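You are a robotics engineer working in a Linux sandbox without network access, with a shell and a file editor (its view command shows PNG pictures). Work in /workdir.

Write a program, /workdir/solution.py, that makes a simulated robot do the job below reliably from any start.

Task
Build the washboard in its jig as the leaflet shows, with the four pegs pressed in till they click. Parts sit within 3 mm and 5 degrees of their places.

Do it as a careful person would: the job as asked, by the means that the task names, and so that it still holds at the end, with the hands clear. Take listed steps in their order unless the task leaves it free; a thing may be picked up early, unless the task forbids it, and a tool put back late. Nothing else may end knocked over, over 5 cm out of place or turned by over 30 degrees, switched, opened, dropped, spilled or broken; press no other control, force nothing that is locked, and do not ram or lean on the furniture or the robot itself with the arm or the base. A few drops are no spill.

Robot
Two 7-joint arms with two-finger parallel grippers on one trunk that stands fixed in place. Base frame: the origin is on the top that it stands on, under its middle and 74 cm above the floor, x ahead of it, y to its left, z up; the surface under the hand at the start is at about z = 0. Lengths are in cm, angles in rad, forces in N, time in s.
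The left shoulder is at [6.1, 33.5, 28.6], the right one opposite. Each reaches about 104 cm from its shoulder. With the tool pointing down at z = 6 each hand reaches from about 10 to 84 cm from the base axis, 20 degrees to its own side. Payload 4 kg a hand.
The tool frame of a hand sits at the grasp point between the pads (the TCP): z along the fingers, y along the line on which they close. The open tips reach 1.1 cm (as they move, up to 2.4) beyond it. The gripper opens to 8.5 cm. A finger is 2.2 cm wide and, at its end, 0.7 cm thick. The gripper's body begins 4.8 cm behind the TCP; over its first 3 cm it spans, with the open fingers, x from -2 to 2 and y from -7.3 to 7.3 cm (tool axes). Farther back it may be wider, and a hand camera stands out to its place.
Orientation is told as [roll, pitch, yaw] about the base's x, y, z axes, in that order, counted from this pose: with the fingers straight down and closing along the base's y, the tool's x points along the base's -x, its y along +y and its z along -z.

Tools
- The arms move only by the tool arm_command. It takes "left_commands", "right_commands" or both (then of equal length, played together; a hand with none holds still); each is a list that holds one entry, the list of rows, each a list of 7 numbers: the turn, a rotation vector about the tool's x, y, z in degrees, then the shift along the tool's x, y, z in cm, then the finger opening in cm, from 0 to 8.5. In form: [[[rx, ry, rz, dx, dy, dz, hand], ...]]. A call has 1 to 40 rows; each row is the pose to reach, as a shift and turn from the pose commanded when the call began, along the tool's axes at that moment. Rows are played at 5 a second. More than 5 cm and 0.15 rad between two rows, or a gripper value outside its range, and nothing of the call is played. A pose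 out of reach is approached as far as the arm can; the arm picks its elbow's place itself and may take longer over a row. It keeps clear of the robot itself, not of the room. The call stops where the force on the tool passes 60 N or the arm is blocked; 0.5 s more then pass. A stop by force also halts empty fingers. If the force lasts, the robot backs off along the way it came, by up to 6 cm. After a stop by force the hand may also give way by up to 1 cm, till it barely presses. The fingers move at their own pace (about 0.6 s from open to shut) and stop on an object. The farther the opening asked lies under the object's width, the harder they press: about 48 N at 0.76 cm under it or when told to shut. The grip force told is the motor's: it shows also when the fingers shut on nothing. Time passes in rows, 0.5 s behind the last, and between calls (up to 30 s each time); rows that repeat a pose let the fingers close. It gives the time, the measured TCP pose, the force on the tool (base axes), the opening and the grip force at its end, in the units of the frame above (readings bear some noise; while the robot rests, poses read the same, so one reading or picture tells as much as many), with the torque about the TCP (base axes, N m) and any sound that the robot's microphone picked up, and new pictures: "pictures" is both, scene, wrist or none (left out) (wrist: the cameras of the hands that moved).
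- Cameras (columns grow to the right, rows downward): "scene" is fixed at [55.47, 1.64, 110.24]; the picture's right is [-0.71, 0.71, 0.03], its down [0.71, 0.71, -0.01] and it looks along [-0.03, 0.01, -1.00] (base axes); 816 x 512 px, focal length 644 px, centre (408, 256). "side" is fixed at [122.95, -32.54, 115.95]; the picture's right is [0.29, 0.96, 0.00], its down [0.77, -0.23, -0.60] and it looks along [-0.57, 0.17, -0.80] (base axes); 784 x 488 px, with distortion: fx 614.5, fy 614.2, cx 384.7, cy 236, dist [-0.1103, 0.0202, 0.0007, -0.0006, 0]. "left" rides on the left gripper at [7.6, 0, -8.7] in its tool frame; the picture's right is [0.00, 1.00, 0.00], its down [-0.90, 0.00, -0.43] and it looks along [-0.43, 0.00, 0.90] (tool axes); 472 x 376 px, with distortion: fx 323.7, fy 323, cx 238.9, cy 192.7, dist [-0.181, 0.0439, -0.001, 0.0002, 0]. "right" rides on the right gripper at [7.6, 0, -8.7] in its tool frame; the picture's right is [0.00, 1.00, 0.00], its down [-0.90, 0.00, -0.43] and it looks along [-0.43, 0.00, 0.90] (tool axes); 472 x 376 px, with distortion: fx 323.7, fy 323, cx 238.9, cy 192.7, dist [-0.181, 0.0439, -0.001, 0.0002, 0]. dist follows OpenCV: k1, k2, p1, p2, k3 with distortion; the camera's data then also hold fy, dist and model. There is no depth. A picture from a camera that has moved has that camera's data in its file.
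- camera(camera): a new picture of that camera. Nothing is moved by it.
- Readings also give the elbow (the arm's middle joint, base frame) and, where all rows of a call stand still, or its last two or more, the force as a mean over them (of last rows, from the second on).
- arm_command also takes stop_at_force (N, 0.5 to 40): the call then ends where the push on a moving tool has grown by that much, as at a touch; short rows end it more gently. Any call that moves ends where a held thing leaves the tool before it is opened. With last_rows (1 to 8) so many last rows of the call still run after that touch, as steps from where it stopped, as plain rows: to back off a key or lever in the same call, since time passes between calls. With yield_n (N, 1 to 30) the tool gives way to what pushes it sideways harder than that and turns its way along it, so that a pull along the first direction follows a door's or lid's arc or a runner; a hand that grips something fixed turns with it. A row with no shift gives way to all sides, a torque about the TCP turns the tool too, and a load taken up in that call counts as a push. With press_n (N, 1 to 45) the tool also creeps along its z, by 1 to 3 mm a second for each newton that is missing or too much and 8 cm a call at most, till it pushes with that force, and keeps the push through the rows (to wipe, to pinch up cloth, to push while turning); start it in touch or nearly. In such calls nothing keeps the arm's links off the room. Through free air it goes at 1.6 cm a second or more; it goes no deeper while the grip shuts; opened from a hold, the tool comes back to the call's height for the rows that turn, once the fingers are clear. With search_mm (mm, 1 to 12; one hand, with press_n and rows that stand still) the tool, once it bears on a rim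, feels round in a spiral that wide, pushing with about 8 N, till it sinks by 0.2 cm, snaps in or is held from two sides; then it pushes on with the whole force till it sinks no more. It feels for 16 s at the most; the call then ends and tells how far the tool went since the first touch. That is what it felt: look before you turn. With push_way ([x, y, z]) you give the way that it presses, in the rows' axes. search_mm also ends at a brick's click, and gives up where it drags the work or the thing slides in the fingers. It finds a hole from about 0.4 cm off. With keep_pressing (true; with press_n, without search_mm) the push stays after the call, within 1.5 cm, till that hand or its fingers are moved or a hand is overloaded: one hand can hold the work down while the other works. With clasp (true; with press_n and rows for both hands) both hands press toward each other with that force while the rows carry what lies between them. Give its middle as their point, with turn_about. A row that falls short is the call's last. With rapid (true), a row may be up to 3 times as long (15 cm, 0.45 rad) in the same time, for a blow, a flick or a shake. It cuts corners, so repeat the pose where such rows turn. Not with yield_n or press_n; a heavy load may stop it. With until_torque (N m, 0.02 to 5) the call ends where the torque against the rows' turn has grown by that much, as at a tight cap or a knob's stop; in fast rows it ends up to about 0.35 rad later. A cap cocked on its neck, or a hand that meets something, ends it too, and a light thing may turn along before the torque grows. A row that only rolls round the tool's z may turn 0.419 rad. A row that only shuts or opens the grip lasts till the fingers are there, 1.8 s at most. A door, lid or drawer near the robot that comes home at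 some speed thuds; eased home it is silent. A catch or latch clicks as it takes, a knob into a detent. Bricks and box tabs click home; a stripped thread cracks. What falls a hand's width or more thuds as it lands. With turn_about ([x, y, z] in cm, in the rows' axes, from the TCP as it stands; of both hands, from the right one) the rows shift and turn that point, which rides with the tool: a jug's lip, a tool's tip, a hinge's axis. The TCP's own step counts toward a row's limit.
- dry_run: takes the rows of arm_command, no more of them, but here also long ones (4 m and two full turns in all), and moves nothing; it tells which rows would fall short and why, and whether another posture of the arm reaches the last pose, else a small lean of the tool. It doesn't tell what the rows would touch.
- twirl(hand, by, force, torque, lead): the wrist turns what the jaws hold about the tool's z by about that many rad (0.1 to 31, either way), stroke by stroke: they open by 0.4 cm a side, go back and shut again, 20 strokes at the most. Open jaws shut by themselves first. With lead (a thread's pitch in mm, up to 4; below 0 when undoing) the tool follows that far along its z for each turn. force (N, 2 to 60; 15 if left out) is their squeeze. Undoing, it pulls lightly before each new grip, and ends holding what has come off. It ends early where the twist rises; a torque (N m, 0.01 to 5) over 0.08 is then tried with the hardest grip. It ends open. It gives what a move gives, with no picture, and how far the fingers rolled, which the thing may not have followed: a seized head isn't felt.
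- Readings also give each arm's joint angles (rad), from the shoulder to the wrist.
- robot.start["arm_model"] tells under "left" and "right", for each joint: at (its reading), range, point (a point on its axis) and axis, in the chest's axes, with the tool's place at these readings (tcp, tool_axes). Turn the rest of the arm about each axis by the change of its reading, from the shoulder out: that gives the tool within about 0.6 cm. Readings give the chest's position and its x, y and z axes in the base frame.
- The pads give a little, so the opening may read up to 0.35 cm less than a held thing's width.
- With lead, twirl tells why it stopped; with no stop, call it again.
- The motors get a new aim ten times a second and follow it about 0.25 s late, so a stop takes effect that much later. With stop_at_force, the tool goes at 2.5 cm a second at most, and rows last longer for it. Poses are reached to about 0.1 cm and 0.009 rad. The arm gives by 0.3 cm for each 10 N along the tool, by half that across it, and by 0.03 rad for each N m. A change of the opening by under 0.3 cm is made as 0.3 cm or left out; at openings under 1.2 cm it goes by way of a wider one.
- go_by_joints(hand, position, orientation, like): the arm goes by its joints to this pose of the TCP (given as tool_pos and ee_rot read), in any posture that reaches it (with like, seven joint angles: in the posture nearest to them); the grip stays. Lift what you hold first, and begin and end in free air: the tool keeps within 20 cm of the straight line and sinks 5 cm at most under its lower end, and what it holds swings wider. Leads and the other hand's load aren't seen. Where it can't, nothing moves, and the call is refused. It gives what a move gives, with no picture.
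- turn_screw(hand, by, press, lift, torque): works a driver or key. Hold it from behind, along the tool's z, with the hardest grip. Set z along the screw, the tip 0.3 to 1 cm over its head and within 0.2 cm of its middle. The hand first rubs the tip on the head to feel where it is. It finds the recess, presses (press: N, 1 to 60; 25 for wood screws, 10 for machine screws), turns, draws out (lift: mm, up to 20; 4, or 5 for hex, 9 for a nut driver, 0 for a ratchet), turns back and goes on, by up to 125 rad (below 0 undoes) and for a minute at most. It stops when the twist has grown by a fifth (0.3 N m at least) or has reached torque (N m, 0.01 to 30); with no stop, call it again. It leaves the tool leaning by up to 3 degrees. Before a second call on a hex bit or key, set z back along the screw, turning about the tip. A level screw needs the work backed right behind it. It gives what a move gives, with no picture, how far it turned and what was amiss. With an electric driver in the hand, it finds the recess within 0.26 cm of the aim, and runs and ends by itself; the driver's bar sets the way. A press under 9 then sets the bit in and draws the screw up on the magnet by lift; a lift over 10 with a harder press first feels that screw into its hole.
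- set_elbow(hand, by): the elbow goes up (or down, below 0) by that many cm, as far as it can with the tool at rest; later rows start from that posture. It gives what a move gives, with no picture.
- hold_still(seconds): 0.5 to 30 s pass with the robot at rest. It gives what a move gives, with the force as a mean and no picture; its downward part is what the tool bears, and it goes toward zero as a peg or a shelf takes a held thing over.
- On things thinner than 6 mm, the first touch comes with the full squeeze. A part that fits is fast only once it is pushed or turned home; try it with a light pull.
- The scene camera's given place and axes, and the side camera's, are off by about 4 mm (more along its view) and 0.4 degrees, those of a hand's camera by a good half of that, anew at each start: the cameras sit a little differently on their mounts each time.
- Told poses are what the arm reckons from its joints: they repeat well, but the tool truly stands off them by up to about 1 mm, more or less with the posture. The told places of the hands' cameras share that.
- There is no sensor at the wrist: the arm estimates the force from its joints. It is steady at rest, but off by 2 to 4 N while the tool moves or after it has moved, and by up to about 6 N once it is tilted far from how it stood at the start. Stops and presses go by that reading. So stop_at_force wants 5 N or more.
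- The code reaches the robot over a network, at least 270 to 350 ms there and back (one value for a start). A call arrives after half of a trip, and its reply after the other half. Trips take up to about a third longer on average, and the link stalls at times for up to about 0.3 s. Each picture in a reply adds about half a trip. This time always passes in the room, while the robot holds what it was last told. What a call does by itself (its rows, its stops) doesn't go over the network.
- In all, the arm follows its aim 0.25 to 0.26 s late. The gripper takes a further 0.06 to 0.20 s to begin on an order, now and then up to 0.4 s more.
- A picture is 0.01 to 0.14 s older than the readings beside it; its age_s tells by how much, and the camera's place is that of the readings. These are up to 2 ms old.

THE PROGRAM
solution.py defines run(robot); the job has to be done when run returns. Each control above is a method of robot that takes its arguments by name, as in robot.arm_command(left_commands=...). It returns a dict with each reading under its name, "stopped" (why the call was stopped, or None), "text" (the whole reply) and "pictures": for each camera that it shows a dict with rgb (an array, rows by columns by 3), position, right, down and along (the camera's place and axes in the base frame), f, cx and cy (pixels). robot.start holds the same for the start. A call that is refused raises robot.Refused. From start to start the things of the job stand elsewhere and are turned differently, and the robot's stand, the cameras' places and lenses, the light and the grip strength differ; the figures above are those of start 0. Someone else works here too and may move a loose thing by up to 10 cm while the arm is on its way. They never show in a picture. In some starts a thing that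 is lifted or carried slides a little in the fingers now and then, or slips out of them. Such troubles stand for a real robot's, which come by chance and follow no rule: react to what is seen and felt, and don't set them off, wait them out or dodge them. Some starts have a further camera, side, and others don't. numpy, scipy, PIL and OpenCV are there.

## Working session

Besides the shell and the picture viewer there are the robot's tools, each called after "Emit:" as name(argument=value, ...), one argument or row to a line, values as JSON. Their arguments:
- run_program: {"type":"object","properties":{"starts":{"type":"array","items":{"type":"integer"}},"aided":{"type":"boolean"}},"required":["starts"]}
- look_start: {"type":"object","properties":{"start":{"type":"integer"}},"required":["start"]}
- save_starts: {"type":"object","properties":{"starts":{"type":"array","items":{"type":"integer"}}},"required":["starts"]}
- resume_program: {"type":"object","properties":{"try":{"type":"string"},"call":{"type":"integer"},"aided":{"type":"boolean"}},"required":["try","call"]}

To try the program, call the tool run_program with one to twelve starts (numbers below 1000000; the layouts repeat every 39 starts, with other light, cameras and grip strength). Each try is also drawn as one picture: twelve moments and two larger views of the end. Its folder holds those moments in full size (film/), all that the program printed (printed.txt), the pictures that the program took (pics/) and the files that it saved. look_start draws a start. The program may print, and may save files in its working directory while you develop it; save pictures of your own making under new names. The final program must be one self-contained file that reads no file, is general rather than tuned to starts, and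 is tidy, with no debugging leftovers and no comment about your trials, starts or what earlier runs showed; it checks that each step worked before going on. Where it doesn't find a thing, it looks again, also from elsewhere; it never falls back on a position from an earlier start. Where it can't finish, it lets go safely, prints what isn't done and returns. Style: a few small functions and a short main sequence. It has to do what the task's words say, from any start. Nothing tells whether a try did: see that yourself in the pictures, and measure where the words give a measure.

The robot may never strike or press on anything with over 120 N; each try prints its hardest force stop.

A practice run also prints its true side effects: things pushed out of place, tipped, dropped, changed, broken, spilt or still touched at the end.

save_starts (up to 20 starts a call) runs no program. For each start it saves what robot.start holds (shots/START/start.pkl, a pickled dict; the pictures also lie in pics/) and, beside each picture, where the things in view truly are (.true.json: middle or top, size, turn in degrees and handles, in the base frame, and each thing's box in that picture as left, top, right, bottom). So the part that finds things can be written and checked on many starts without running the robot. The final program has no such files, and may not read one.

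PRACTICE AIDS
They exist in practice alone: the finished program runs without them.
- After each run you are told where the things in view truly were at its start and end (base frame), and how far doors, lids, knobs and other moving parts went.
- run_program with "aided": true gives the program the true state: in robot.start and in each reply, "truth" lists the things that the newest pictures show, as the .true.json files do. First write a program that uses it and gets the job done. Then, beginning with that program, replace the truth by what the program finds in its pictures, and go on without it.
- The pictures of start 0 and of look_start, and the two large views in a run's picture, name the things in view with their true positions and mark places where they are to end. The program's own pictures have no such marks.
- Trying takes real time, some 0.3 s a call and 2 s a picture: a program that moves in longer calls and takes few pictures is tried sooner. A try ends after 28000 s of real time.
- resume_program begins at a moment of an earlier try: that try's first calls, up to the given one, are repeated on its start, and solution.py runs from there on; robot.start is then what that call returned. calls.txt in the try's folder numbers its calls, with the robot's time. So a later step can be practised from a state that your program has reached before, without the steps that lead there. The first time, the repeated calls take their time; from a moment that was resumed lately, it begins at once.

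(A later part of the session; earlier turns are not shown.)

```bash
cd /workdir && cat src/10_geometry.py src/20_shapes.py src/30_camera.py
```

```text
"""Builds the washboard in its jig: leg, four rails, two boards, second leg, four pegs.

Lengths are in cm and angles in rad. A pose is a 4 x 4 matrix in the base frame, unless it is
said to be in another. Parts are found in the pictures of the hand cameras, and measured by laying
the edges of their known shapes on those in the picture: before the grasp, in the hand, and in place.
"""
from collections import Counter, namedtuple
from copy import copy
from itertools import product

import cv2
import numpy as np
from numpy.linalg import inv, norm
from scipy.spatial.transform import Rotation

# ---------------------------------------------------------------- sizes of the kit

JIG_TOP = 1.0                        # the floor of the jig; its x runs from HEAD to FEET
MORTISES = (-15.2, -8.0, -3.0, 10.5)  # along a leg, from its middle
RAIL_BODY, RAIL_END = 6.5, 8.4       # from a rail's middle to its shoulders and to its ends
BOARD_HALF_HEIGHT = 6.45
PEG_HEAD, PEG_SHANK, PEG_HALF = 0.95, 0.28, 1.2   # two radii, and the length of head and of shank
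TRAY_TOP = 0.8                       # the parts are laid out on trays
HOLDERS = (-9.6, -3.2, 3.2, 9.6)     # along the rail tray, from its middle
RIB = 0.87                           # from one rib of the panel to the next
BOARDS = ("head board", "ribbed panel")
UP = np.array([0.0, 0.0, 1.0])


class Stuck(Exception):
    """A step did not work out; astray is a thing that has to be looked for anew."""

    def __init__(self, why, astray=None):
        super().__init__(why)
        self.astray = astray


# ---------------------------------------------------------------- poses


def frame(position=(0, 0, 0), axes=np.eye(3)):
    pose = np.eye(4)
    pose[:3, :3], pose[:3, 3] = axes, position
    return pose


def shift(x=0.0, y=0.0, z=0.0):
    return frame((x, y, z))


def turn(x=0.0, y=0.0, z=0.0):
    return frame(axes=Rotation.from_rotvec([x, y, z]).as_matrix())


def twist(six):
    return shift(*six[:3]) @ turn(*six[3:])


def untwist(pose):
    return np.r_[pose[:3, 3], Rotation.from_matrix(pose[:3, :3]).as_rotvec()]


def level(x, y, z, yaw):
    return shift(x, y, z) @ turn(z=yaw)


AROUND = [turn(z=yaw) for yaw in np.arange(24) * np.pi / 12]


def heading(pose):
    return np.arctan2(pose[1, 0], pose[0, 0])


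def apply(pose, points):
    return np.asarray(points) @ pose[:3, :3].T + pose[:3, 3]


def distance(a, b):
    return norm(a[:3, 3] - b[:3, 3])


def angle_between(a, b):
    return norm(untwist(inv(a) @ b)[3:])


def wrap(angle):
    return (angle + np.pi) % (2 * np.pi) - np.pi


def swing(start, end):
    """The rotation vector of the least turn that takes one direction to another."""
    axis = np.cross(start, end)
    if norm(axis) < 1e-9:
        return np.array([np.pi * (start @ end < 0), 0, 0])
    return axis / norm(axis) * np.arctan2(norm(axis), start @ end)


def line(start, end, step, turn_step=0.12):
    """Evenly spaced poses after start, up to end."""
    change = untwist(inv(start) @ end)
    count = int(max(1, np.ceil(norm(change[:3]) / step), np.ceil(norm(change[3:]) / turn_step)))
    return [start @ twist(change * k / count) for k in range(1, count + 1)]


def box(middle, half):
    return frame(middle), np.array(half, float)


def placed(pose, boxes):
    return [(pose @ place, half) for place, half in boxes]


def box_points(boxes, spacing=1.5):
    """Points that fill the boxes."""
    grids = [apply(place, list(product(*(np.linspace(-size, size, int(2 * size / spacing) + 2) for size in half))))
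             for place, half in boxes]
    return np.concatenate([np.zeros((0, 3)), *grids])


def beyond(points, place, half):
    """How far each point is from a box; below 0 inside it."""
    x, y, z = np.moveaxis(np.abs((points - place[:3, 3]) @ place[:3, :3]) - half, -1, 0)
    outside = np.sqrt(np.maximum(x, 0) ** 2 + np.maximum(y, 0) ** 2 + np.maximum(z, 0) ** 2)
    return outside + np.minimum(np.maximum(np.maximum(x, y), z), 0)


def gaps(centres, radii, boxes, enough=2.0):
    """For each row of balls: how near it comes to the boxes, up to a gap that is enough."""
    nearest, middles = np.full(len(centres), enough, float), centres.mean(1)
    sizes = (norm(centres - middles[:, None], axis=2) + radii).max(1)
    for one in boxes:
        near = beyond(middles, *one) < sizes + nearest
        if near.any():
            nearest[near] = np.minimum(nearest[near], (beyond(centres[near], *one) - radii).min(1))
    return nearest


def hidden(eye, points, boxes):
    """Which points have a box between them and the eye."""
    blocked = np.zeros(len(points), bool)
    for place, half in boxes:
        start = (eye - place[:3, 3]) @ place[:3, :3]
        rays = (points - eye) @ place[:3, :3] + 1e-12
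        near, far = (0.01 - half - start) / rays, (half - 0.01 - start) / rays
        enter, leave = np.minimum(near, far).max(1), np.maximum(near, far).min(1)
        blocked |= (enter < leave) & (enter < 1) & (leave > 0)
    return blocked


# ---------------------------------------------------------------- shapes


class Shape:
    """Boxes that stand for a thing, and points on its edges, each with the edge's direction and darker side."""

    def __init__(self, *boxes):
        self.boxes = list(boxes)
        self.edges = np.zeros((0, 3, 3))

    def add(self, points, along, darker=(0, 0, 0)):
        self.edges = np.r_[self.edges, np.stack(np.broadcast_arrays(points, along, darker), axis=1)]

    def line(self, start, end, count, darker=(0, 0, 0)):
        along = np.subtract(end, start)
        self.add(np.linspace(start, end, count + 2)[1:-1], along / norm(along), darker)

    def rectangle(self, middle, half_x, half_y, counts, dark_inside=0):
        x, y, z = middle
        for side in (-1, 1):
            dark = -side * dark_inside
            self.line((x - half_x, y + side * half_y, z), (x + half_x, y + side * half_y, z), counts[0], (0, dark, 0))
            self.line((x + side * half_x, y - half_y, z), (x + side * half_x, y + half_y, z), counts[1], (dark, 0, 0))

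    def circle(self, z, radius, count, dark_inside=0):
        angles = np.linspace(0, 2 * np.pi, count, endpoint=False)
        outward = np.c_[np.cos(angles), np.sin(angles), np.zeros(count)]
        self.add(radius * outward + z * UP, np.cross(UP, outward), -dark_inside * outward)

    def seen_from(self, eye):
        return self.edges


class Plate(Shape):
    """A plate on the table, known by its outline."""

    def __init__(self, half_x, half_y, top, dark, *boxes):
        super().__init__(box((0, 0, top / 2), (half_x, half_y, top / 2)), *boxes)
        self.dark = dark
        self.rectangle((0, 0, top), half_x, half_y, (int(2.5 * half_x) + 5, int(2.5 * half_y) + 5), dark_inside=1)

    def seen_from(self, eye):
        edges = self.edges.copy()
        edges[np.sum((eye - edges[:, 0]) * edges[:, 2], axis=1) < 0, 0, 2] = 0
        edges[:, 2] *= self.dark
        return edges


class Board(Shape):
    """Upright, with its faces toward y; known by its outline and, if it has ribs, by their ends."""

    def __init__(self, half_width, bevel, ribs=0):
        super().__init__(box((0, 0, 0), (half_width - 0.1, 0.1, BOARD_HALF_HEIGHT - 0.1)))
        self.core, self.bevel, self.ribs = np.array([half_width, 0.3, BOARD_HALF_HEIGHT]) - bevel, bevel, ribs
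        rate = np.pi * ribs / half_width
        for x, side in product(np.linspace(-half_width, half_width, 4 * ribs + 1)[1:-1], (-1, 1)):
            along = np.array([1, -side * 0.09 * rate * np.sin(rate * x), 0])
            self.add([(x, side * (0.21 + 0.09 * np.cos(rate * x)), BOARD_HALF_HEIGHT)], along / norm(along))

    def seen_from(self, eye):
        shape = Shape()
        for axis, signs in product(range(3), product((-1, 1), repeat=2)):
            out, along = np.insert(signs, axis, 0), np.eye(3)[axis]
            middle = out * self.core
            faces = np.sum(out * (eye - middle) > 0)
            normal = np.cross(along, eye - middle) if faces == 1 else out
            middle = middle + self.bevel * normal / norm(normal) * np.sign(normal @ out)
            if (faces == 1 or (faces == 2 and axis == 1)) and (axis > 0 or (out[2] > 0 and not self.ribs)):
                shape.line(middle - along * self.core, middle + along * self.core, 6 if axis == 1 else 16)
        return np.r_[self.edges, shape.edges]


class Peg(Shape):
    """Head up, with its neck at the origin; known by its outline."""

    radii, heights = (0.1, PEG_SHANK, PEG_SHANK, 0.94, 0.92, 0.82, 0.5), (-1.22, -1.1, -0.01, 0, 0.8, 1.02, 1.1)

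    def __init__(self):
        heads = [(turn(z=yaw) @ shift(z=PEG_HALF / 2), np.array([0.88, 0.37, PEG_HALF / 2]))
                 for yaw in np.arange(4) * np.pi / 4]
        super().__init__(*heads, box((0, 0, -PEG_HALF / 2), (PEG_SHANK, PEG_SHANK, PEG_HALF / 2)))
        for k in (0, 1, 3, 4, 5, 6):
            self.circle(self.heights[k], self.radii[k], int(8 + 32 * self.radii[k]))

    def seen_from(self, eye):
        sides = Shape()
        for k, side in product((1, 3), (-1, 1)):
            angle = np.arctan2(eye[1], eye[0]) + side * np.arccos(min(1, self.radii[k] / norm(eye[:2])))
            sides.line(*(apply(turn(z=angle), (self.radii[j], 0, self.heights[j])) for j in (k, k + 1)), 7)
        edges = np.r_[self.edges, sides.edges]
        points = edges[:, 0]
        edges[:, 2] = np.where(points[:, 2:] < 0, -0.5, 0.4) * PEG_HALF * UP - points
        rays = points + np.linspace(-2, 2, 61)[:, None, None] * (eye - points) / norm(eye - points, axis=1, keepdims=True)
        radius = np.min([np.interp(rays[..., 2] + dz, self.heights, self.radii, 0, 0) for dz in (-0.015, 0.015)], axis=0)
        return edges[~(norm(rays[..., :2], axis=-1) < radius - 0.015).any(0)]


def jig_shape():
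    stops = [box((x, y, 1.5), (1.5, 0.4, 0.5)) for x in (-11.6, 13.5) for y in (-2.15, 2.15)]
    ends = [box((x, 0, 1.5), (0.4, 1.5, 0.5)) for x in (-17.55, 17.55)]
    return Plate(19, 4, JIG_TOP, True, *stops, *ends)


def leg_shape():
    cuts = np.reshape([-17, *np.add.outer(MORTISES, (-0.675, 0.675)).ravel(), 17], (-1, 2))
    shape = Shape(*(box((0, y, 0), (17, 0.41, 1)) for y in (-1.19, 1.19)),
                  *(box(((a + b) / 2, 0, 0), ((b - a) / 2, 1, 1)) for a, b in cuts))
    shape.rectangle((0, 0, 1), 17, 1.6, (44, 5))
    for x in MORTISES:
        shape.rectangle((x, 0, 1), 0.675, 0.775, (5, 5), dark_inside=1)
    return shape


def rail_shape():
    """Upright, with its grooves facing along x; only its upper tenon has a hole for a peg."""
    side, lip, tenon_x, tenon_y = 1.185, 0.38, 0.6, 0.7
    cheeks = [box((0, k * (side + lip) / 2, 0), (side, (side - lip) / 2, RAIL_BODY)) for k in (-1, 1)]
    shape = Shape(box((0, 0, 0), (tenon_x, tenon_y, RAIL_END - 0.05)), *cheeks)
    for i, j in product((-1, 1), repeat=2):
        shape.line((i * side, j * side, -RAIL_BODY), (i * side, j * side, RAIL_BODY), 14)
        shape.line((i * side, j * lip, -RAIL_BODY), (i * side, j * lip, RAIL_BODY), 14, darker=(0, -j, 0))
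        shape.line((-side, i * side, j * RAIL_BODY), (side, i * side, j * RAIL_BODY), 6)
        for k in (-1, 1):
            shape.line((i * side, j * lip, k * RAIL_BODY), (i * side, j * side, k * RAIL_BODY), 3)
            shape.line((i * tenon_x, j * tenon_y, k * RAIL_BODY), (i * tenon_x, j * tenon_y, k * RAIL_END), 3)
    shape.circle(RAIL_END, 0.295, 16, dark_inside=1)
    return shape


def hole_shape():
    """The hole in the end of a tenon."""
    shape = Shape()
    shape.circle(0, 0.295, 24, dark_inside=1)
    return shape


def rail_tray_shape():
    holders = [box((x, y, top / 2), (half, half, top / 2))
               for x, half, top in ((-3.2, 1.6, 2.9), (3.6, 1.2, 2.2)) for y in HOLDERS]
    return Plate(6.5, 12, TRAY_TOP, False, *holders)


def panel_tray_shape():
    return Plate(7.5, 8.5, TRAY_TOP, False, *(box((x, 0, 1.6), (1.15, half, 1.6)) for x, half in ((-4.1, 4.9), (4.1, 2.35))))


def leaflet_shape():
    """A sheet that leans toward y over its base plate."""
    sheet = shift(0, -2.9, 13.3) @ turn(x=-0.47), np.array([21.5, 0.8, 15.0])
    return Plate(21, 9.65, 0.3, False, sheet, box((0, 3, 9), (14, 5.5, 9)))


def pad_shape():
    """The pads of the open fingers, in the tool's frame."""
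    shape = Shape()
    for k in (-1, 1):
        shape.line((1.125, k * 4.39, -2.5), (1.125, k * 4.39, 0.6), 12, darker=(0, -k, 0))
        shape.line((1.125, k * 4.9, -2.5), (1.125, k * 4.9, -0.2), 10, darker=(0, k, 0))
        shape.line((1.125, k * 4.4, -2.74), (1.125, k * 4.9, -2.74), 4)
        shape.line((-1.125, k * 4.275, -2.5), (-1.125, k * 4.275, 0.6), 12, darker=(0, k, 0))
        shape.line((-0.7, k * 4.275, 1.06), (0.6, k * 4.275, 1.06), 6, darker=(0, 0, -1))
    return shape


PADS = pad_shape()
SHAPES = {"jig": jig_shape(), "leg": leg_shape(), "rail": rail_shape(), "peg": Peg(), "hole": hole_shape(),
          "head board": Board(2.95, 0.14), "ribbed panel": Board(6.1, 0.02, ribs=14),
          "rail tray": rail_tray_shape(), "panel tray": panel_tray_shape(),
          "leg tray": Plate(18.5, 6, TRAY_TOP, False), "leaflet": leaflet_shape()}
FLAT = (0.5, 0.5, 0.01, 0.0003, 0.0003, 0.06)   # how far a thing may be from where it was seen, along and about its axes
ANYHOW = (0.5, 0.5, 0.5, 0.1, 0.1, 0.1)
SPREADS = {"leg": (0.5, 0.5, 0.2, 0.1, 0.01, 0.06), "rail": (0.5, 0.5, 0.01, 0.01, 0.01, 0.2),
           **dict.fromkeys(BOARDS, (0.5, 0.5, 0.01, 0.03, 0.0003, 0.1))}


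class Thing:
    """Something on the table, where it was last seen."""

    def __init__(self, kind, pose, fallen=False):
        self.kind, self.pose = kind, pose
        self.shape = SHAPES[kind]
        self.fallen = fallen    # whether it may lie anyhow, not as the kit is laid out
        self.source = pose      # where it was last picked up
        self.built = False      # whether it is in its place in the washboard
        self.pressed = False    # of a peg: whether it is home

    @property
    def spread(self):
        return np.array(FLAT if self.built else ANYHOW if self.fallen else SPREADS.get(self.kind, FLAT))

    def boxes(self):
        return placed(self.pose, self.shape.boxes)


# ---------------------------------------------------------------- pictures

CLEAR = 9.0                                        # the step in brightness of an edge that is not in doubt


class View:
    """A picture, the camera that took it, and the boxes of the fingers in it."""

    def __init__(self, picture, mount=np.eye(4), tool=None, fingers=()):
        self.rgb = cv2.GaussianBlur(picture["rgb"].astype(np.float32), (0, 0), 0.6)
        axes = np.array([picture["right"], picture["down"], picture["along"]]).T
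        self.told = frame(picture["position"], Rotation.from_matrix(axes).as_matrix())
        self.pose = self.told @ mount
        self.focal = np.array([picture["f"], picture.get("fy", picture["f"])])
        self.centre = np.array([picture["cx"], picture["cy"]])
        self.distortion = np.array(picture.get("dist", np.zeros(5)), float)
        self.tool, self.fingers = tool, list(fingers)

    @property
    def eye(self):
        return self.pose[:3, 3]

    def lens(self, points):
        """The pixels of points that are given in the camera's frame."""
        depth = np.maximum(points[..., 2], norm(points[..., :2], axis=-1) / 3 + 0.01)
        x, y = points[..., 0] / depth, points[..., 1] / depth
        k1, k2, p1, p2, k3 = self.distortion
        r = np.minimum(x * x + y * y, 2)
        gain = 1 + r * (k1 + r * (k2 + r * k3))
        bent = [x * gain + 2 * p1 * x * y + p2 * (r + 2 * x * x), y * gain + p1 * (r + 2 * y * y) + 2 * p2 * x * y]
        return np.stack(bent, axis=-1) * self.focal + self.centre

    def pixels(self, points):
        return self.lens(apply(inv(self.pose), points))

    def rays(self, pixels):
        lens = np.array([[self.focal[0], 0, self.centre[0]], [0, self.focal[1], self.centre[1]], [0, 0, 1]])
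        flat = cv2.undistortPoints(np.reshape(pixels, (-1, 1, 2)).astype(float), lens, self.distortion)[:, 0]
        return np.c_[flat, np.ones(len(flat))] @ self.pose[:3, :3].T

    def on_plane(self, pixels, z):
        rays = self.rays(pixels)
        return self.eye + rays * (z - self.eye[2]) / rays[:, 2:]

    def shows(self, points, boxes=()):
        """Which points lie in the picture and behind neither a finger nor one of the boxes."""
        pixels = self.pixels(points)
        inside = ((pixels > 3) & (pixels < np.array(self.rgb.shape[1::-1]) - 4)).all(1)
        inside[inside] = ~hidden(self.eye, points[inside], [*self.fingers, *boxes])
        return inside

    def tinted(self, tint, boxes):
        """A weighted sum of the log colours, less its wider mean; NaN on the picture's rim, the fingers and the boxes."""
        clear = np.pad(np.ones(np.subtract(self.rgb.shape[:2], 2), np.float32), 1)
        for one in [*self.fingers, *boxes]:
            cv2.fillConvexPoly(clear, cv2.convexHull(self.pixels(box_points([one], 4)).astype(np.int32)), 0)
        tinted = np.log(self.rgb + 8) @ np.float32(tint)
        mean = cv2.blur(tinted * clear, (151, 151)) / (cv2.blur(clear, (151, 151)) + 1e-6)
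        return np.where(clear > 0, tinted - mean, np.nan)

    def in_tint(self, tint, contrast):
        """The view in grey, the darker the more it has of the tint; the contrast becomes a clear edge."""
        view = copy(self)
        view.rgb = np.dstack([cv2.GaussianBlur(np.log(self.rgb + 8) @ np.float32(tint), (0, 0), 0.7) * -CLEAR / contrast] * 3)
        return view


def sample(image, pixels):
    """The image at pixels, which come as an array of rows by columns by 2."""
    pixels = pixels.astype(np.float32)
    return cv2.remap(image, pixels[..., 0], pixels[..., 1], cv2.INTER_CUBIC, borderMode=cv2.BORDER_REPLICATE)


def drawn_edges(view, edges, pose):
    """For edges at a pose in the camera's frame: their pixels, directions and normals, and the sign of the darker side."""
    pixels = view.lens(apply(pose, edges[:, 0]))
    along, darker = (view.lens(apply(pose, edges[:, 0] + 0.01 * edges[:, k])) - pixels for k in (1, 2))
    along /= norm(along, axis=1, keepdims=True) + 1e-12
    normals = along[:, ::-1] * [1, -1]
    return pixels, along, normals, np.sign(np.sum(darker * normals, axis=1, keepdims=True))


def nearest_edges(view, edges, pose, reach):
    """For edges at a pose in the camera's frame: the nearby edges of the picture, their normals and weights."""
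    pixels, along, normals, darker = drawn_edges(view, edges, pose)
    offsets = np.arange(-reach - 1.5, reach + 1.6, 0.5)
    across = pixels[:, None] + offsets[:, None] * normals[:, None]
    colours = np.mean([sample(view.rgb, across + k * along[:, None]) for k in (-1.5, 0, 1.5)], axis=0)
    change = colours[:, 2:] - colours[:, :-2]
    grey = change.mean(2)
    strength = np.sqrt(grey ** 2 + 3 * change.var(2))
    strength[darker * grey > 0] = 0
    before, here, after, offsets = strength[:, :-2], strength[:, 1:-1], strength[:, 2:], offsets[2:-2]
    score = np.sqrt(here) * ((here > before) & (here >= after)) * np.exp(-0.5 * (offsets / reach) ** 2)
    best = np.arange(len(edges)), score.argmax(1)
    found = score[best] > 0
    bend = np.minimum(before[best] - 2 * here[best] + after[best], -1e-6)
    offset = offsets[best[1]] + found * 0.25 * (before[best] - after[best]) / bend
    return pixels + offset[:, None] * normals, normals, found * np.clip((here[best] - 1.5) / 8, 0, 1)


def align(sightings, poses_for, spread, start=None, reaches=(8, 4, 2, 2)):
    """Find the numbers that lay edges on those of the pictures.

    sightings are pairs of a view and edges; poses_for(numbers) gives the pose of each in its
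    camera's frame; spread is how far from 0 each number is likely to be. Returns the numbers and,
    for each, the share of the edge points that tell of it and lie on an edge of the picture.
    """
    spread = np.array(spread, float)
    numbers = np.zeros(len(spread)) if start is None else np.array(start, float)
    for reach in reaches:
        found = [nearest_edges(view, edges, pose, reach) for (view, edges), pose in zip(sightings, poses_for(numbers))]
        pixels, normals, weights = (np.concatenate(part) for part in zip(*found))

        def misses(guess):
            drawn = [view.lens(apply(pose, edges[:, 0])) for (view, edges), pose in zip(sightings, poses_for(guess))]
            return np.sum((np.concatenate(drawn) - pixels) * normals, axis=1)

        miss = misses(numbers)
        slopes = np.array([misses(numbers + 1e-3 * nudge) - miss for nudge in np.diag(spread)]).T / 1e-3
        step = np.zeros(len(spread))
        for scale in np.geomspace(reach / 2, max(0.35, reach / 8), 8):
            weighted = slopes.T * 4 * weights / (1 + ((miss + slopes @ step) / scale) ** 2) ** 2
            step = -np.linalg.solve(weighted @ slopes + np.eye(len(step)), weighted @ miss + numbers / spread)
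        numbers = numbers + step * spread
    agrees = (np.abs(miss + slopes @ step) < 0.8) * np.minimum(1, 3 * weights)
    return numbers, agrees @ slopes ** 2 / (np.sum(slopes ** 2, axis=0) + 1e-9)


def sighting(view, thing, pose, boxes):
    """The view and those edges of the thing that it shows, if the thing is at this pose."""
    edges = thing.shape.seen_from(apply(inv(pose), view.eye))
    own = [] if thing.kind == "peg" else placed(pose, thing.shape.boxes)
    return view, edges[view.shows(apply(pose, edges[:, 0]), [*boxes, *own])]


def fit(views, thing, spread, boxes=(), pivot=None, start=np.zeros(6), reaches=(8, 4, 2, 2), play=0.0):
    """The thing's pose near its last one, and how well the pictures bear it out, from 0 to 1.

    spread is how far it may have shifted along and turned about the axes of pivot, or its own;
    play is how far each camera may be from its place.
    """
    pivot = thing.pose if pivot is None else pivot
    rest, cameras = inv(pivot) @ thing.pose, [inv(view.pose) @ pivot for view in views]
    plays = np.full(2 * len(views) if play else 0, play)
    numbers = np.r_[start, 0 * plays]
    for stage in (reaches[:1], reaches[1:]):
        sightings = [sighting(view, thing, pivot @ twist(numbers[:6]) @ rest, boxes) for view in views]
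        used = [k for k, (_, edges) in enumerate(sightings) if len(edges) >= 12]
        if not used:
            return thing.pose, 0.0

        def poses_for(guess):
            moved = twist(guess[:6]) @ rest
            return [shift(*guess[6 + 2 * k:8 + 2 * k]) @ cameras[k] @ moved for k in used]

        numbers, support = align([sightings[k] for k in used], poses_for, np.r_[spread, plays], numbers, stage)
    return pivot @ twist(numbers[:6]) @ rest, support[:3][np.array(spread[:3]) >= 0.5 * max(spread[:3])].min()


def best_of(fits):
    return max(fits, key=lambda result: result[1])


def refit(views, thing, spread, boxes, pivot=None, starts=()):
    """Like fit, but it looks farther off only if the pictures do not clearly show the thing near its last pose."""
    fits = [fit(views, thing, np.divide(spread, 3), boxes, pivot, reaches=(2.5, 2, 2))]
    if fits[0][1] < 0.65:
        fits += [fit(views, thing, spread, boxes, pivot, np.array(start, float)) for start in (np.zeros(6), *starts)]
    pose, support = best_of(fits)
    return (pose, support) if support > fits[0][1] + 0.1 else fits[0]


def calibrate(arm, views, things):
    """Find how the hand's camera sits, from its own finger pads and from things that several views show."""
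    def poses(numbers):
        return [thing.pose @ twist(six) for thing, six in zip(things, numbers[6:].reshape(-1, 6))]

    def in_cameras(numbers):
        mount, moved = twist(numbers[:6]), poses(numbers)
        return [inv(arm.camera @ mount), *(inv(view.told @ mount) @ moved[k] for view, k in pairs)]

    pads = View(arm.robot.start["pictures"][arm.hand]), PADS.edges
    boxes = [one for thing in things for one in thing.boxes()]
    spread = np.concatenate([[0.25] * 3, [0.005] * 3, *(thing.spread for thing in things)])
    numbers = np.r_[untwist(arm.mount), np.zeros(6 * len(things))]
    pairs = list(product(views, range(len(things))))
    for reaches in ((5, 3), (2, 2)) if things else ((16, 12, 8, 4, 2, 2),):
        seen = {(view, k): sighting(view, things[k], poses(numbers)[k], boxes) for view, k in pairs}
        pairs = [pair for pair in pairs if len(seen[pair][1]) >= 12]
        numbers, _ = align([pads, *(seen[pair] for pair in pairs)], in_cameras, spread, numbers, reaches)
        arm.mount = twist(numbers[:6])
        for view in views:
            view.pose = view.told @ arm.mount
```

```bash
cd /workdir && cat src/40_arm.py
```

```text
# ---------------------------------------------------------------- arms

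DOWN = frame(axes=np.diag([-1.0, 1.0, -1.0]))   # the tool at roll, pitch and yaw 0
OPEN = 8.5
CARRY = 8.0                                     # loads go this high over the table, in case they slide in the fingers


def tip_reach(opening):
    """How far the finger tips reach beyond the TCP."""
    return np.interp(opening, [0, 2.5, 4.5, 6.5, 8.5], [2.4, 2.33, 2.12, 1.72, 1.1])


def finger_boxes(opening):
    """What the fingers hide from the hand's camera, in the tool's frame."""
    tip, half = tip_reach(opening), opening / 2
    return [box((0, side * y, z), size) for side in (-1, 1) for y, z, size in (
        (half + 0.35, tip - 1.9, (1.15, 0.45, 2.0)), (half + 1.0, tip - 2.3, (0.95, 0.45, 1.8)),
        (half + 1.9, tip - 5.6, (1.9, 1.9, 2.1)))]


def hand_balls(opening):
    """Balls (x, y, z, radius) that stand for the fingers and for the rest of the hand, in the tool's frame."""
    tip, half = tip_reach(opening), opening / 2
    finger = [(x, half + y, tip - z, 0.04) for x in np.linspace(-1.1, 1.1, 5)
              for y, z in ((0, 0), (0.7, 0), (0, 0.7), (1.3, 0.7), (0, 1.5), (1.3, 1.5))]
    finger += [(x, half + 0.65, tip - z, 0.7) for x in (-0.5, 0.5) for z in (2.2, 3.2)]
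    finger += [(x, y, z, 1.0) for x in (-0.8, 0.8) for y, z in (
        (half + 1.0, tip - 4.5), (half + 2.2, tip - 4.8), (3.2 + 0.7 * half, tip - 6.5), (5.4 + 0.25 * half, -6.8))]
    body = [(0, 0, -6.9, 2.1), (-4.2, 0, -10, 2.6), (8, 0, -10, 2.5), (6, -2.5, -15, 3), (6, 2.5, -15, 3)]
    body += [(0, 0, -z, 4.3 if z < 20 else 5.5) for z in (11, 15, 19, 23, 27, 31)]
    return np.r_[finger, np.multiply(finger, [1, -1, 1, 1])], np.array(body)


class Arm:
    """One arm: its readings, its reach and its plain moves."""

    def __init__(self, robot, hand):
        self.robot, self.hand, self.reply = robot, hand, robot.start
        self.aim, self.opening = self.pose, OPEN
        self.camera = inv(self.pose) @ View(robot.start["pictures"][hand]).told
        self.mount = np.eye(4)               # the camera's true pose in its told one
        self.load, self.hold = None, None    # what is in the hand, and its pose in the tool's frame
        self.width = 0.0                     # of the load, between the fingers
        model = robot.start["arm_model"][hand]
        shoulder, elbow, wrist = np.array(model["point"])[[1, 3, 5]]
        self.shoulder = shoulder + robot.start["chest position"]
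        self.lengths = norm(elbow - shoulder), norm(wrist - elbow), norm(model["tcp"] - wrist)
        self.signs, turned = [], np.eye(3)
        for axis, angle in zip(model["axis"], model["at"]):
            straight = turned.T @ axis
            self.signs.append(np.sign(straight.sum()))
            turned = turned @ turn(*straight * angle)[:3, :3]

    def reading(self, name):
        return self.reply[f"{self.hand}_{name}"]

    @property
    def pose(self):
        return frame(self.reading("tool_pos"), Rotation.from_euler("xyz", self.reading("ee_rot")).as_matrix()) @ DOWN

    @property
    def gap(self):
        return self.reading("finger_gap")

    def posture(self, poses):
        """For an array of tool poses, with the elbow up: joint angles, elbow, wrist, and room left in the joints."""
        upper, fore, hand = self.lengths
        wrist = poses[:, :3, 3] - hand * poses[:, :3, 2]
        out = wrist - self.shoulder
        span, bearing = norm(out, axis=1), np.arctan2(out[:, 1], out[:, 0])
        bend = np.arccos(np.clip((span ** 2 - upper ** 2 - fore ** 2) / (2 * upper * fore), -1, 1))
        lean = np.arccos(out[:, 2] / span) - np.arctan2(fore * np.sin(bend), upper + fore * np.cos(bend))
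        elbow = self.shoulder + Rotation.from_euler("ZY", np.c_[bearing, lean]).apply(upper * UP)
        rest = Rotation.from_euler("ZY", np.c_[bearing, lean + bend]).inv().as_matrix() @ poses[:, :3, :3]
        roll, flex = np.arctan2(rest[:, 1, 2], rest[:, 0, 2]), np.arccos(np.clip(rest[:, 2, 2], -1, 1))
        spin = np.arctan2(-rest[:, 2, 1], rest[:, 2, 0])
        room = np.min([(upper + fore - 0.9 - span) / 10, (span - 30) / 10, (norm(out[:, :2], axis=1) - 12) / 10,
                       1.9 - np.abs(roll), flex - 0.35, 1.97 - flex, 2.8 - np.abs(spin)], axis=0)
        return np.c_[bearing, lean, 0 * lean, bend, roll, flex, spin] * self.signs, elbow, wrist, room

    def across(self, poses):
        """For an array of tool poses: a cost for reaching over to the other arm's side."""
        return np.maximum(0, -np.sign(self.shoulder[1]) * poses[:, 1, 3] - 15) / 20

    def drawn_in(self, poses):
        """The poses, with those beyond the arm's reach moved level toward the shoulder."""
        upper, fore, hand = self.lengths
        out = poses[:, :3, 3] - hand * poses[:, :3, 2] - self.shoulder
        radius = norm(out[:, :2], axis=1)
        limit = np.sqrt(np.maximum((upper + fore - 1.0) ** 2 - out[:, 2] ** 2, 1)) - 0.6 * np.maximum(out[:, 2] - 27, 0)
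        poses = poses.copy()
        poses[:, :2, 3] -= out[:, :2] * np.maximum(0, 1 - limit / radius)[:, None]
        return poses

    def raised(self, pose, by):
        return self.drawn_in((shift(z=by) @ pose)[None])[0]

    def clearance(self, poses, opening, boxes, carried=np.zeros((0, 3))):
        """For an array of tool poses: how near hand, arm and carried points come to the boxes."""
        _, elbow, wrist, _ = self.posture(poses)
        links = np.stack([elbow + (end - elbow) * k for end in (wrist, self.shoulder) for k in (0.2, 0.4, 0.6, 0.8)], 1)
        free = gaps(links, 5, boxes)
        for balls in filter(len, (*hand_balls(opening), np.pad(carried, ((0, 0), (0, 1))))):
            centres = balls[:, :3] @ poses[:, :3, :3].transpose(0, 2, 1) + poses[:, None, :3, 3]
            free = np.minimum(free, gaps(centres, balls[:, 3], boxes))
        return free

    def play(self, poses, **options):
        """Run through the poses; True if nothing stopped the arm."""
        for first in range(0, len(poses), 24):
            changes = [untwist(inv(self.aim) @ pose) for pose in poses[first:first + 24]]
            rows = [[*np.degrees(six[3:]).tolist(), *six[:3].tolist(), min(float(self.opening), OPEN)] for six in changes]
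            self.reply = self.robot.arm_command(**{f"{self.hand}_commands": [rows]}, **options)
            done = not self.reply["stopped"] and "out of reach" not in self.reply["text"]
            self.aim = poses[first:first + 24][-1] if done and "press_n" not in options else self.pose
            if self.load:
                self.load.pose = self.pose @ self.hold
                if self.gap < min(0.7, self.width / 2):
                    lost, self.load = self.load, None
                    raise Stuck(f"the {lost.kind} slipped out of the hand", lost)
            if not done:
                return False
        return True

    def arrive(self, poses):
        """Run through poses in free air, and learn from where the arm ends how its aim lies."""
        turned = np.cumsum([angle_between(a, b) for a, b in zip([self.aim, *poses], poses)])
        for stretch in np.split(np.array([*poses, poses[-1]]), np.flatnonzero(np.diff(turned // 1.0)) + 1):
            start = self.aim
            if not self.play(stretch):
                why = self.reply["stopped"] or "out of reach"
                self.retrace([start, *stretch])
                raise Stuck(f"the {self.hand} arm was stopped on its way: {why}")
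            if turned[-1] > 0.3 and abs(self.reading("joint angles")[2]) > 0.3:     # turning the hand lowers the elbow
                self.reply = self.robot.set_elbow(hand=self.hand, by=15)
        error = untwist(inv(self.aim) @ self.pose)
        self.aim = self.aim @ twist(error * (1 if norm(error[:3]) > 0.2 else 0.4))

    def retrace(self, way):
        """Go back a little along the poses by which the arm came to a stop."""
        reached = np.argmin([distance(pose, self.aim) + 30 * angle_between(pose, self.aim) for pose in way])
        back = [self.aim, *way[:max(reached, 1)][::-1][:3]]
        self.play([pose for a, b in zip(back, back[1:]) for pose in line(a, b, 2.5)])

    def go(self, pose, step=2.5):
        self.arrive(line(self.aim, pose, step))

    def rise_to(self, height):
        self.play(line(self.aim, self.raised(self.aim, max(0, height - self.aim[2, 3])), 2.5))

    def load_boxes(self):
        return placed(self.hold, self.load.shape.boxes) if self.load else []

    def way_to(self, pose, boxes):
        return route(self, self.aim, pose, boxes, max(self.gap, self.opening), self.load_boxes())

    def travel(self, pose, boxes):
        poses = self.way_to(pose, boxes)
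        if poses is None:
            raise Stuck(f"the {self.hand} arm has no free way")
        self.arrive(poses)

    def feel(self, pose, force, step=0.12):
        """Move gently to the pose; True if it met no such force."""
        return self.play(line(self.aim, pose, step), stop_at_force=force)

    def settle(self, pose, tips):
        """Hover at the pose, with the tips (points in the tool's frame) as exactly over their places as may be.

        The arm leaves out very small steps, so each correction is made by way of a larger one.
        """
        places, aim = apply(pose, tips), pose
        about = frame(places.mean(0))
        levers = np.cross(UP, places - places.mean(0))
        for tolerance in np.linspace(0.02, 0.05, 7):
            if not self.play([*line(self.aim, about @ level(0, 0, 0.5, 0.03) @ inv(about) @ aim, 2), aim, aim]):
                raise Stuck(f"the {self.hand} arm was stopped over its place")
            miss = (places - apply(self.pose, tips)) * [1, 1, 0]
            if norm(miss, axis=1).max() < tolerance:
                return
            yaw = np.sum(levers * miss) / (np.sum(levers ** 2) + 20)
            aim = about @ level(*0.7 * miss.mean(0), 0.7 * yaw) @ inv(about) @ aim

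    def set_opening(self, opening):
        self.opening = opening
        self.play([self.aim] * 3)

    def go_by_joints(self, pose):
        angles = Rotation.from_matrix((pose @ DOWN)[:3, :3]).as_euler("xyz")
        self.reply = self.robot.go_by_joints(hand=self.hand, position=pose[:3, 3].tolist(), orientation=angles.tolist(),
                                             like=self.posture(pose[None])[0][0].tolist())
        self.aim = self.pose
        self.go(pose)

    def look(self, at_load=False):
        picture = self.robot.camera(camera=self.hand)["pictures"][self.hand]
        tool = View(picture).told @ inv(self.camera)
        in_front = [*finger_boxes(self.gap), *([] if at_load else self.load_boxes())]
        return View(picture, self.mount, tool, placed(tool, in_front))

    def looking_at(self, point, axes, away):
        """The tool pose with these axes that has the point in the middle of the picture, so far away."""
        camera = frame(axes=axes[:3, :3]) @ self.camera
        return frame(point - away * camera[:3, 2] - camera[:3, 3], axes[:3, :3])


def lean_and_yaw(pose):
    lean = swing(-UP, pose[:3, 2])
    return lean, heading(turn(*-lean) @ pose @ DOWN)


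def arch(start, end, height, winding):
    """Poses that rise to a height, cross over while they turn the given way round, and come down."""
    (lean, yaw), (end_lean, end_yaw) = lean_and_yaw(start), lean_and_yaw(end)
    spin = wrap(end_yaw - yaw) + 2 * np.pi * winding
    top, end_top = shift(z=height - start[2, 3]) @ start, shift(z=height - end[2, 3]) @ end
    count = int(max(distance(top, end_top) / 2.5, (abs(spin) + norm(end_lean - lean)) / 0.13)) + 1
    across = [frame(top[:3, 3] + k * (end_top - top)[:3, 3]) @ turn(*lean + k * (end_lean - lean))
              @ turn(z=yaw + k * spin) @ DOWN for k in np.linspace(0, 1, count + 1)[1:]]
    return np.array([*line(start, top, 2.5), *across, *line(end_top, end, 2.5)])


def route(arm, start, end, boxes, opening, load=(), margins=(1.5, 0.5, 0.2)):
    """A free way from one tool pose to another, as low as may be; None if there is none.

    load is the boxes of what the hand carries, in the tool's frame.
    """
    carried = box_points(load)
    lowest = max(start[2, 3], end[2, 3])
    if len(carried) and norm((end - start)[:2, 3]) > 9:
        lowest = max(lowest, start[2, 3] + CARRY - apply(start, carried)[:, 2].min())
    heights = [*np.arange(lowest, max(lowest, 42) + 1, 3), *np.arange(lowest - 5, 22, -5)]
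    spin = wrap(lean_and_yaw(end)[1] - lean_and_yaw(start)[1])
    for margin, height, winding in product(margins, heights, (0, -np.sign(spin))):
        poses = arm.drawn_in(arch(start, end, height, winding))
        poses[-1] = end
        if arm.posture(poses)[3].min() < min(0, arm.posture(start[None])[3][0]) - 0.1:
            continue
        from_ends = np.minimum(*(norm(poses[:, :3, 3] - pose[:3, 3], axis=1) for pose in (start, end)))
        if np.all(arm.clearance(poses, opening, boxes, carried) > np.minimum(margin, 0.25 * from_ends - 0.3)):
            return [pose for a, b in zip([start, *poses], poses) for pose in line(a, b, 4.5, 0.14)]
    return None
```

```bash
cd /workdir && cat src/50_find.py
```

```text
# ---------------------------------------------------------------- finding things

TABLE = box((50, 0, -10), (200, 200, 10))
WHOLE_TABLE = (45, -5), (40, 50)                # its middle and half its size
CELL = 1 / 3                                    # of the maps that things are looked for in
DARK, BRIGHT, RED, PALE = (-1, 0, 0), (1, 0, 0), (1, -1, 0), (-1, 1, 0)   # weights of log red, green and blue
GREY, PLUM = (-1, 0, 1), (1, -2, 1)
PEG_TINT = PLUM, 0.12                           # and by how much a peg has more of it than what is around it


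def ring(inner, outer, z, counts, x=0.0, y=0.0):
    """Pairs of points, one on an inner and one on an outer rectangle."""
    pairs = []
    for side in (-1, 1):
        pairs += [((x + k, y + side * inner[1], z), (x + k, y + side * outer[1], z))
                  for k in np.linspace(-inner[0], inner[0], counts[0] + 2)[1:-1]]
        pairs += [((x + side * inner[0], y + k, z), (x + side * outer[0], y + k, z))
                  for k in np.linspace(-inner[1], inner[1], counts[1] + 2)[1:-1]]
    return pairs


def cue(tint, contrast, share, *pairs):
    """In each pair of points the first has more of the tint, by about the contrast, in this share of the views."""
    return tint, contrast, share, np.concatenate(pairs).astype(float)


def tray_look(least, half_x, half_y, counts):
    rim = ring((half_x - 0.6, half_y - 0.6), (half_x + 0.6, half_y + 0.6), 0.6, counts)
    return Look(least, [0], 120, [cue(PALE, 0.1, 0.5, rim)])


def lying_look(tint, contrast, pairs, lie):
    return Look(0.36, pairs[0][0][2] + UNDER, 72, [cue(tint, contrast, 0.5, pairs)], lie)


# How a thing looks from above: the least merit of a find, the heights and the number of headings to try,
# the cues, and the thing's pose in the level frame that the cues are given in.
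Look = namedtuple("Look", "least heights headings cues lie", defaults=[np.eye(4)])
UNDER = np.array([0, 0.9, 2, 3.2])              # how high what a fallen part lies on may be
LABELS = [((x, 3, 1), (x, -3, 1)) for x in (-16.8, -16, -15.2, -14.4, 14.8, 15.6, 16.4, 17.2)]
SHEET = [ring((19.5, 0), (23, 6), z, (count, 1), y=z / 2 - 9.4) for z, count in ((8, 0), (16, 0), (24, 6))]
LEG_CUES = [cue(DARK, 0.9, 0.5, *(ring((0.2, 0.25), (1.15, 1.2), 1, (1, 1), x) for x in MORTISES))]
RAIL_CUES = [cue(DARK, 0.7, 0.6, ring((0, 0), (0.55, 0.55), RAIL_END, (1, 1))),
             cue(RED, 0.15, 0.9, *(ring((0.3, 0.3), (2.6, 2.6), z, (1, 1)) for z in (-4.4, 0.6, 5.6)))]
HEAD_CUES = [cue(tint, contrast, 0.6, ring((0.5, 0.5), (1.5, 1.5), 0, (3, 3))) for tint, contrast in ((DARK, 0.35), PEG_TINT)]
LAID_OUT = {
    "jig": Look(0.25, [0], 180, [cue(DARK, 0.5, 0.5, ring((18.2, 3.2), (19.8, 4.8), 0.5, (10, 4)), LABELS)]),
    "leaflet": Look(0.15, [0], 90, [cue(GREY, 0.4, 0.8, ring((19.5, 8.2), (22.5, 11.2), 0, (8, 4)), *SHEET)]),
    "leg": Look(0.4, [1.8], 240, LEG_CUES),
    "rail": Look(0.22, [9.4], 1, RAIL_CUES),
    "head board": Look(0.25, [7.3], 72, [cue(RED, 0.4, 0.5, *(ring((2.4, 0), (3.8, 2.5), z, (3, 1)) for z in (-2.3, 1.7, 5.7)))]),
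    "ribbed panel": Look(0.18, [7.3], 72, [cue(GREY, 0.3, 0.8, *(ring((5.5, 0), (7, 2.5), z, (4, 1)) for z in (-2.3, 1.7, 5.7)))]),
    "rail tray": tray_look(0.18, 6.5, 12, (6, 10)),
    "leg tray": tray_look(0.15, 18.5, 6, (14, 5)),
    "panel tray": tray_look(0.18, 7.5, 8.5, (7, 8)),
}
FALLEN = {
    "leg": [Look(0.36, 1 + UNDER, 240, LEG_CUES)],
    "rail": [Look(0.22, RAIL_END + UNDER, 1, RAIL_CUES),
             lying_look(BRIGHT, 0.2, ring((7, 0.8), (7.2, 1.7), 1.2, (8, 0)), turn(y=np.pi / 2)),
             lying_look(DARK, 0.4, ring((7, 0), (7, 0.8), 1.2, (8, 0)), turn(y=np.pi / 2))],     # with a groove on top
    "head board": [lying_look(RED, 0.4, ring((2.3, 5.8), (3.7, 7.2), 0.3, (3, 6)), turn(x=np.pi / 2))],
    "ribbed panel": [lying_look(GREY, 0.4, ring((5.3, 5.6), (6.9, 7.3), 0.3, (5, 5)), turn(x=np.pi / 2))],
    "peg": [Look(0.3, [0.8, 1.7, 2.9], 1, HEAD_CUES, shift(z=-PEG_HALF / 2))],
}
PEG_ON_TOP = FALLEN["peg"][0]._replace(heights=[19])


def tint_map(views, tinted, points, share):
    """The tint that a share of the views has at a grid of points; NaN where none shows them."""
    layers = np.sort([sample(image, view.pixels(points)) for view, image in zip(views, tinted)], axis=0)
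    rank = np.maximum(np.isfinite(layers).sum(0, keepdims=True) - 1, 0) * (1 - share)
    return np.mean([np.take_along_axis(layers, k.astype(int), 0)[0] for k in (rank, rank + 0.5)], axis=0)


def scan(views, look, middle, half, masks, count):
    """For each height of a look: the poses in a rectangle of the table that best have it, with scores from 0 to 1."""
    yaws = np.arange(look.headings) * 2 * np.pi / look.headings
    corner, (rows, columns) = np.subtract(middle[:2], half), (int(2 * size / CELL) for size in half)
    tints = [[view.tinted(tint, masks) / contrast for view in views] for tint, contrast, _, _ in look.cues]
    for height in look.heights:
        scores = np.zeros((len(yaws), rows, columns), np.float32)
        for tinted, (_, _, share, pairs) in zip(tints, look.cues):
            margin = int(norm(pairs[..., :2], axis=-1).max() / CELL) + 2
            ground = corner + CELL * (np.dstack(np.indices((rows + 2 * margin, columns + 2 * margin))) - margin)
            for z in np.unique(pairs[..., 2]):
                plane = tint_map(views, tinted, np.dstack([ground, np.full(ground.shape[:2], height + z)]), share)
                for yaw, score in zip(yaws, scores):
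                    for ends in np.rint(apply(turn(z=yaw), pairs[pairs[:, 0, 2] == z])[..., :2] / CELL).astype(int) + margin:
                        more, less = (plane[i:i + rows, j:j + columns] for i, j in ends)
                        score += np.fmin(np.fmax(more - less, 0), 1) / (len(pairs) * len(look.cues))
        best = scores.max(0)
        peaks = np.argwhere(best == cv2.dilate(best, np.ones((9, 9))))
        for i, j in peaks[np.argsort(-best[tuple(peaks.T)])[:count]]:
            yield level(*corner + CELL * np.array([i, j]), height, yaws[scores[:, i, j].argmax()]) @ look.lie, best[i, j]


SWAYS = [shift(y=y + 6.5 * lean) @ turn(lean, 0, yaw) for y, lean, yaw in product((-1.2, 0, 1.2), (-0.04, 0.04), (-0.15, 0, 0.15))]
RIBS = [shift(count * RIB) for count in (-2, -1, 1, 2)]
TILTS = [turn(*0.2 * axis) for axis in (*np.eye(3), *-np.eye(3))]
CHANGES = {   # by kind, and whether it has fallen: the changes of a pose that a fit does not find by itself
    ("leaflet", False): [shift(y=y) for y in (-1.5, 1.5)],
    ("leg", False): [shift(z=-0.8), *(shift(z=-0.3) @ turn(roll) for roll in (-0.25, 0.25))],
    ("rail", False): [turn(z=k * np.pi / 6) for k in range(1, 6)],
    ("head board", False): SWAYS,
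    ("ribbed panel", False): SWAYS + RIBS,
    ("leg", True): [*TILTS, turn(y=-0.1), turn(y=0.1), shift(z=-0.8), shift(z=0.8)],
    ("rail", True): [*TILTS, shift(z=-1.5), shift(z=1.5), *(turn(z=k * np.pi / 6) for k in range(1, 6))],
    ("head board", True): [*TILTS, shift(y=-0.8), shift(y=0.8)],
    ("ribbed panel", True): [*TILTS, shift(y=-0.8), shift(y=0.8), turn(y=np.pi / 2), *RIBS],
}


def best_fit(views, thing, boxes):
    """The best fit near the thing's last pose, or near those that its likely changes lead to."""
    changes = [np.eye(4), *CHANGES.get((thing.kind, thing.fallen), [])]
    best = thing.pose, 0.0
    for _ in range(3):
        start = best[0]
        best = best_of([best, *(fit(views, Thing(thing.kind, start @ change), thing.spread, boxes) for change in changes)])
        if best[1] < 0.15 or (distance(best[0], start) < 0.3 and angle_between(best[0], start) < 0.1):
            break
    return best


def apart(a, b):
    return norm((a.pose - b.pose)[:3, 3] * [1, 1, 0.5]) > 1.6


def credit(thing, boxes, slack):
    """1 for a thing that may lie where it is; less if it would be in the air, or sunk into the table or the boxes."""
    if not thing.fallen:
        return 1
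    if thing.kind == "peg":
        return 1 if 0.2 < gaps(head_of(thing.pose)[None, None], 0, [TABLE, *boxes], 4)[0] < 3 else 0.5
    points = box_points(thing.boxes(), 1)
    here, lower = gaps(np.array([points, points - slack * UP]), 0, [TABLE, *boxes])
    return 1 if here > -slack and lower < min(0, here - 0.1) else 0.6


def surest(rated, count):
    """So many of the things with the highest ratings, no two in one place; each entry begins with rating and thing."""
    kept = []
    for entry in sorted(rated, key=lambda entry: -entry[0]):
        if len(kept) < count and all(apart(entry[1], other[1]) for other in kept):
            kept.append(entry)
    return kept


def confirm(views, guesses, known, count):
    """So many of the guesses, the surest first, as far as the edges in the pictures bear them out.

    A guess is a rating, a thing, and its score in units of the least merit. Pegs are too small for
    this: they are taken on their score.
    """
    finds = []
    for rating, thing, score in sorted(guesses, key=lambda guess: -guess[0]):
        if score > 1 and (len(finds) < count or rating > finds[-1][0]):
            thing.pose, support = (thing.pose, 1) if thing.kind == "peg" else best_fit(views, thing, known)
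            support *= credit(thing, known, 0.6)
            if score * support > 1:
                finds = surest([*finds, (rating * support, thing)], count)
    return [thing for _, thing in finds]


def head_of(pose):
    return apply(pose, PEG_HALF / 2 * UP)


def peg_pose(head, slant, yaw):
    return frame(head) @ turn(z=yaw) @ turn(y=slant) @ shift(z=-PEG_HALF / 2)


def at_rest(pose, boxes):
    """A peg's pose set plumb or level if it nearly is, and with its head on what is under it.

    Of a plumb peg the pictures show only the head: if that is high, the peg stands on its shank.
    """
    head, slant = head_of(pose), np.arccos(np.clip(pose[2, 2], -1, 1))
    column = head * [1, 1, 0] + np.arange(0, head[2], 0.02)[:, None] * UP
    ground = column[gaps(column[:, None], 0, boxes) < 0, 2].max(initial=0)
    if min(slant, np.pi - slant) < 0.3:
        slant = np.pi * (max(ground, head[2] - PEG_HALF / 2) < 1.9)
    elif abs(slant - np.pi / 2) < 0.08:
        slant = np.pi / 2
    radii, heights = np.array([Peg.radii[3:], Peg.heights[3:]])
    resting = ground + np.max(radii * np.sin(slant) - (heights - PEG_HALF / 2) * np.cos(slant))
    head[2] = resting if abs(resting - head[2]) < 0.7 else head[2]
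    return peg_pose(head, slant, np.arctan2(pose[1, 2], pose[0, 2]))


def stands_out(views, thing, boxes):
    """How much of the thing's outline is clearly darker inside than outside, from 0 to 1."""
    steps = [np.zeros(30)]
    for view, edges in (sighting(view, thing, thing.pose, boxes) for view in views):
        if len(edges):
            pixels, _, normals, darker = drawn_edges(view, edges, inv(view.pose) @ thing.pose)
            inside, outside = sample(view.rgb[..., 0], np.array([pixels + by * darker * normals for by in (2.5, -2.5)]))
            steps.append(np.clip((outside - inside) / CLEAR, -1, 1))
    return np.concatenate(steps).mean()


def peg_at(views, near, boxes):
    """The pose of a peg whose head is near this point, and how well the pictures bear it out.

    Its colour tells it from its shadow; its edges then give the exact place.
    """
    def resting(pictures, pose, freedom, reaches):
        spread = freedom * np.array([0.4, 0.4, 0.4, 0.2, 0.2, 0.001])
        pose = at_rest(fit(pictures, Thing("peg", pose), spread, boxes, reaches=reaches, play=0.05)[0], boxes)
        spread = freedom * np.array([0.4, 0.4, 0.001, 0.001, 0.001, 0.15])
        return fit(pictures, Thing("peg", pose), spread, boxes, frame(head_of(pose)), reaches=reaches[-3:], play=0.05)

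    def rated(pose):
        pose, support = resting(views, pose, 0.3, (2.5, 2, 2))
        peg = Thing("peg", pose, True)
        return pose, (0.7 * stands_out(plum, peg, boxes) + 0.3 * support) * credit(peg, boxes, 0)

    plum = [view.in_tint(*PEG_TINT) for view in views]
    slants = [(0, 0), (np.pi, 0), *((np.pi / 2, k * np.pi / 6) for k in range(12)), *((2.2, k * np.pi / 4) for k in range(8))]
    look = Look(0, np.maximum(near[2] + np.array([-1, 0, 1]), 0.6), 1, HEAD_CUES)
    starts = [peg_pose(spot[:3, 3], *way) for spot, _ in scan(views, look, near, (2.5, 2.5), [], 1) for way in slants]
    best = best_of([rated(resting(plum, start, 1, (8, 5, 3, 2, 2))[0]) for start in starts])
    for _ in range(2):
        best = best_of([best, *(rated(frame(0.2 * way[:3, 0]) @ best[0]) for way in AROUND[::4])])
    return best
```

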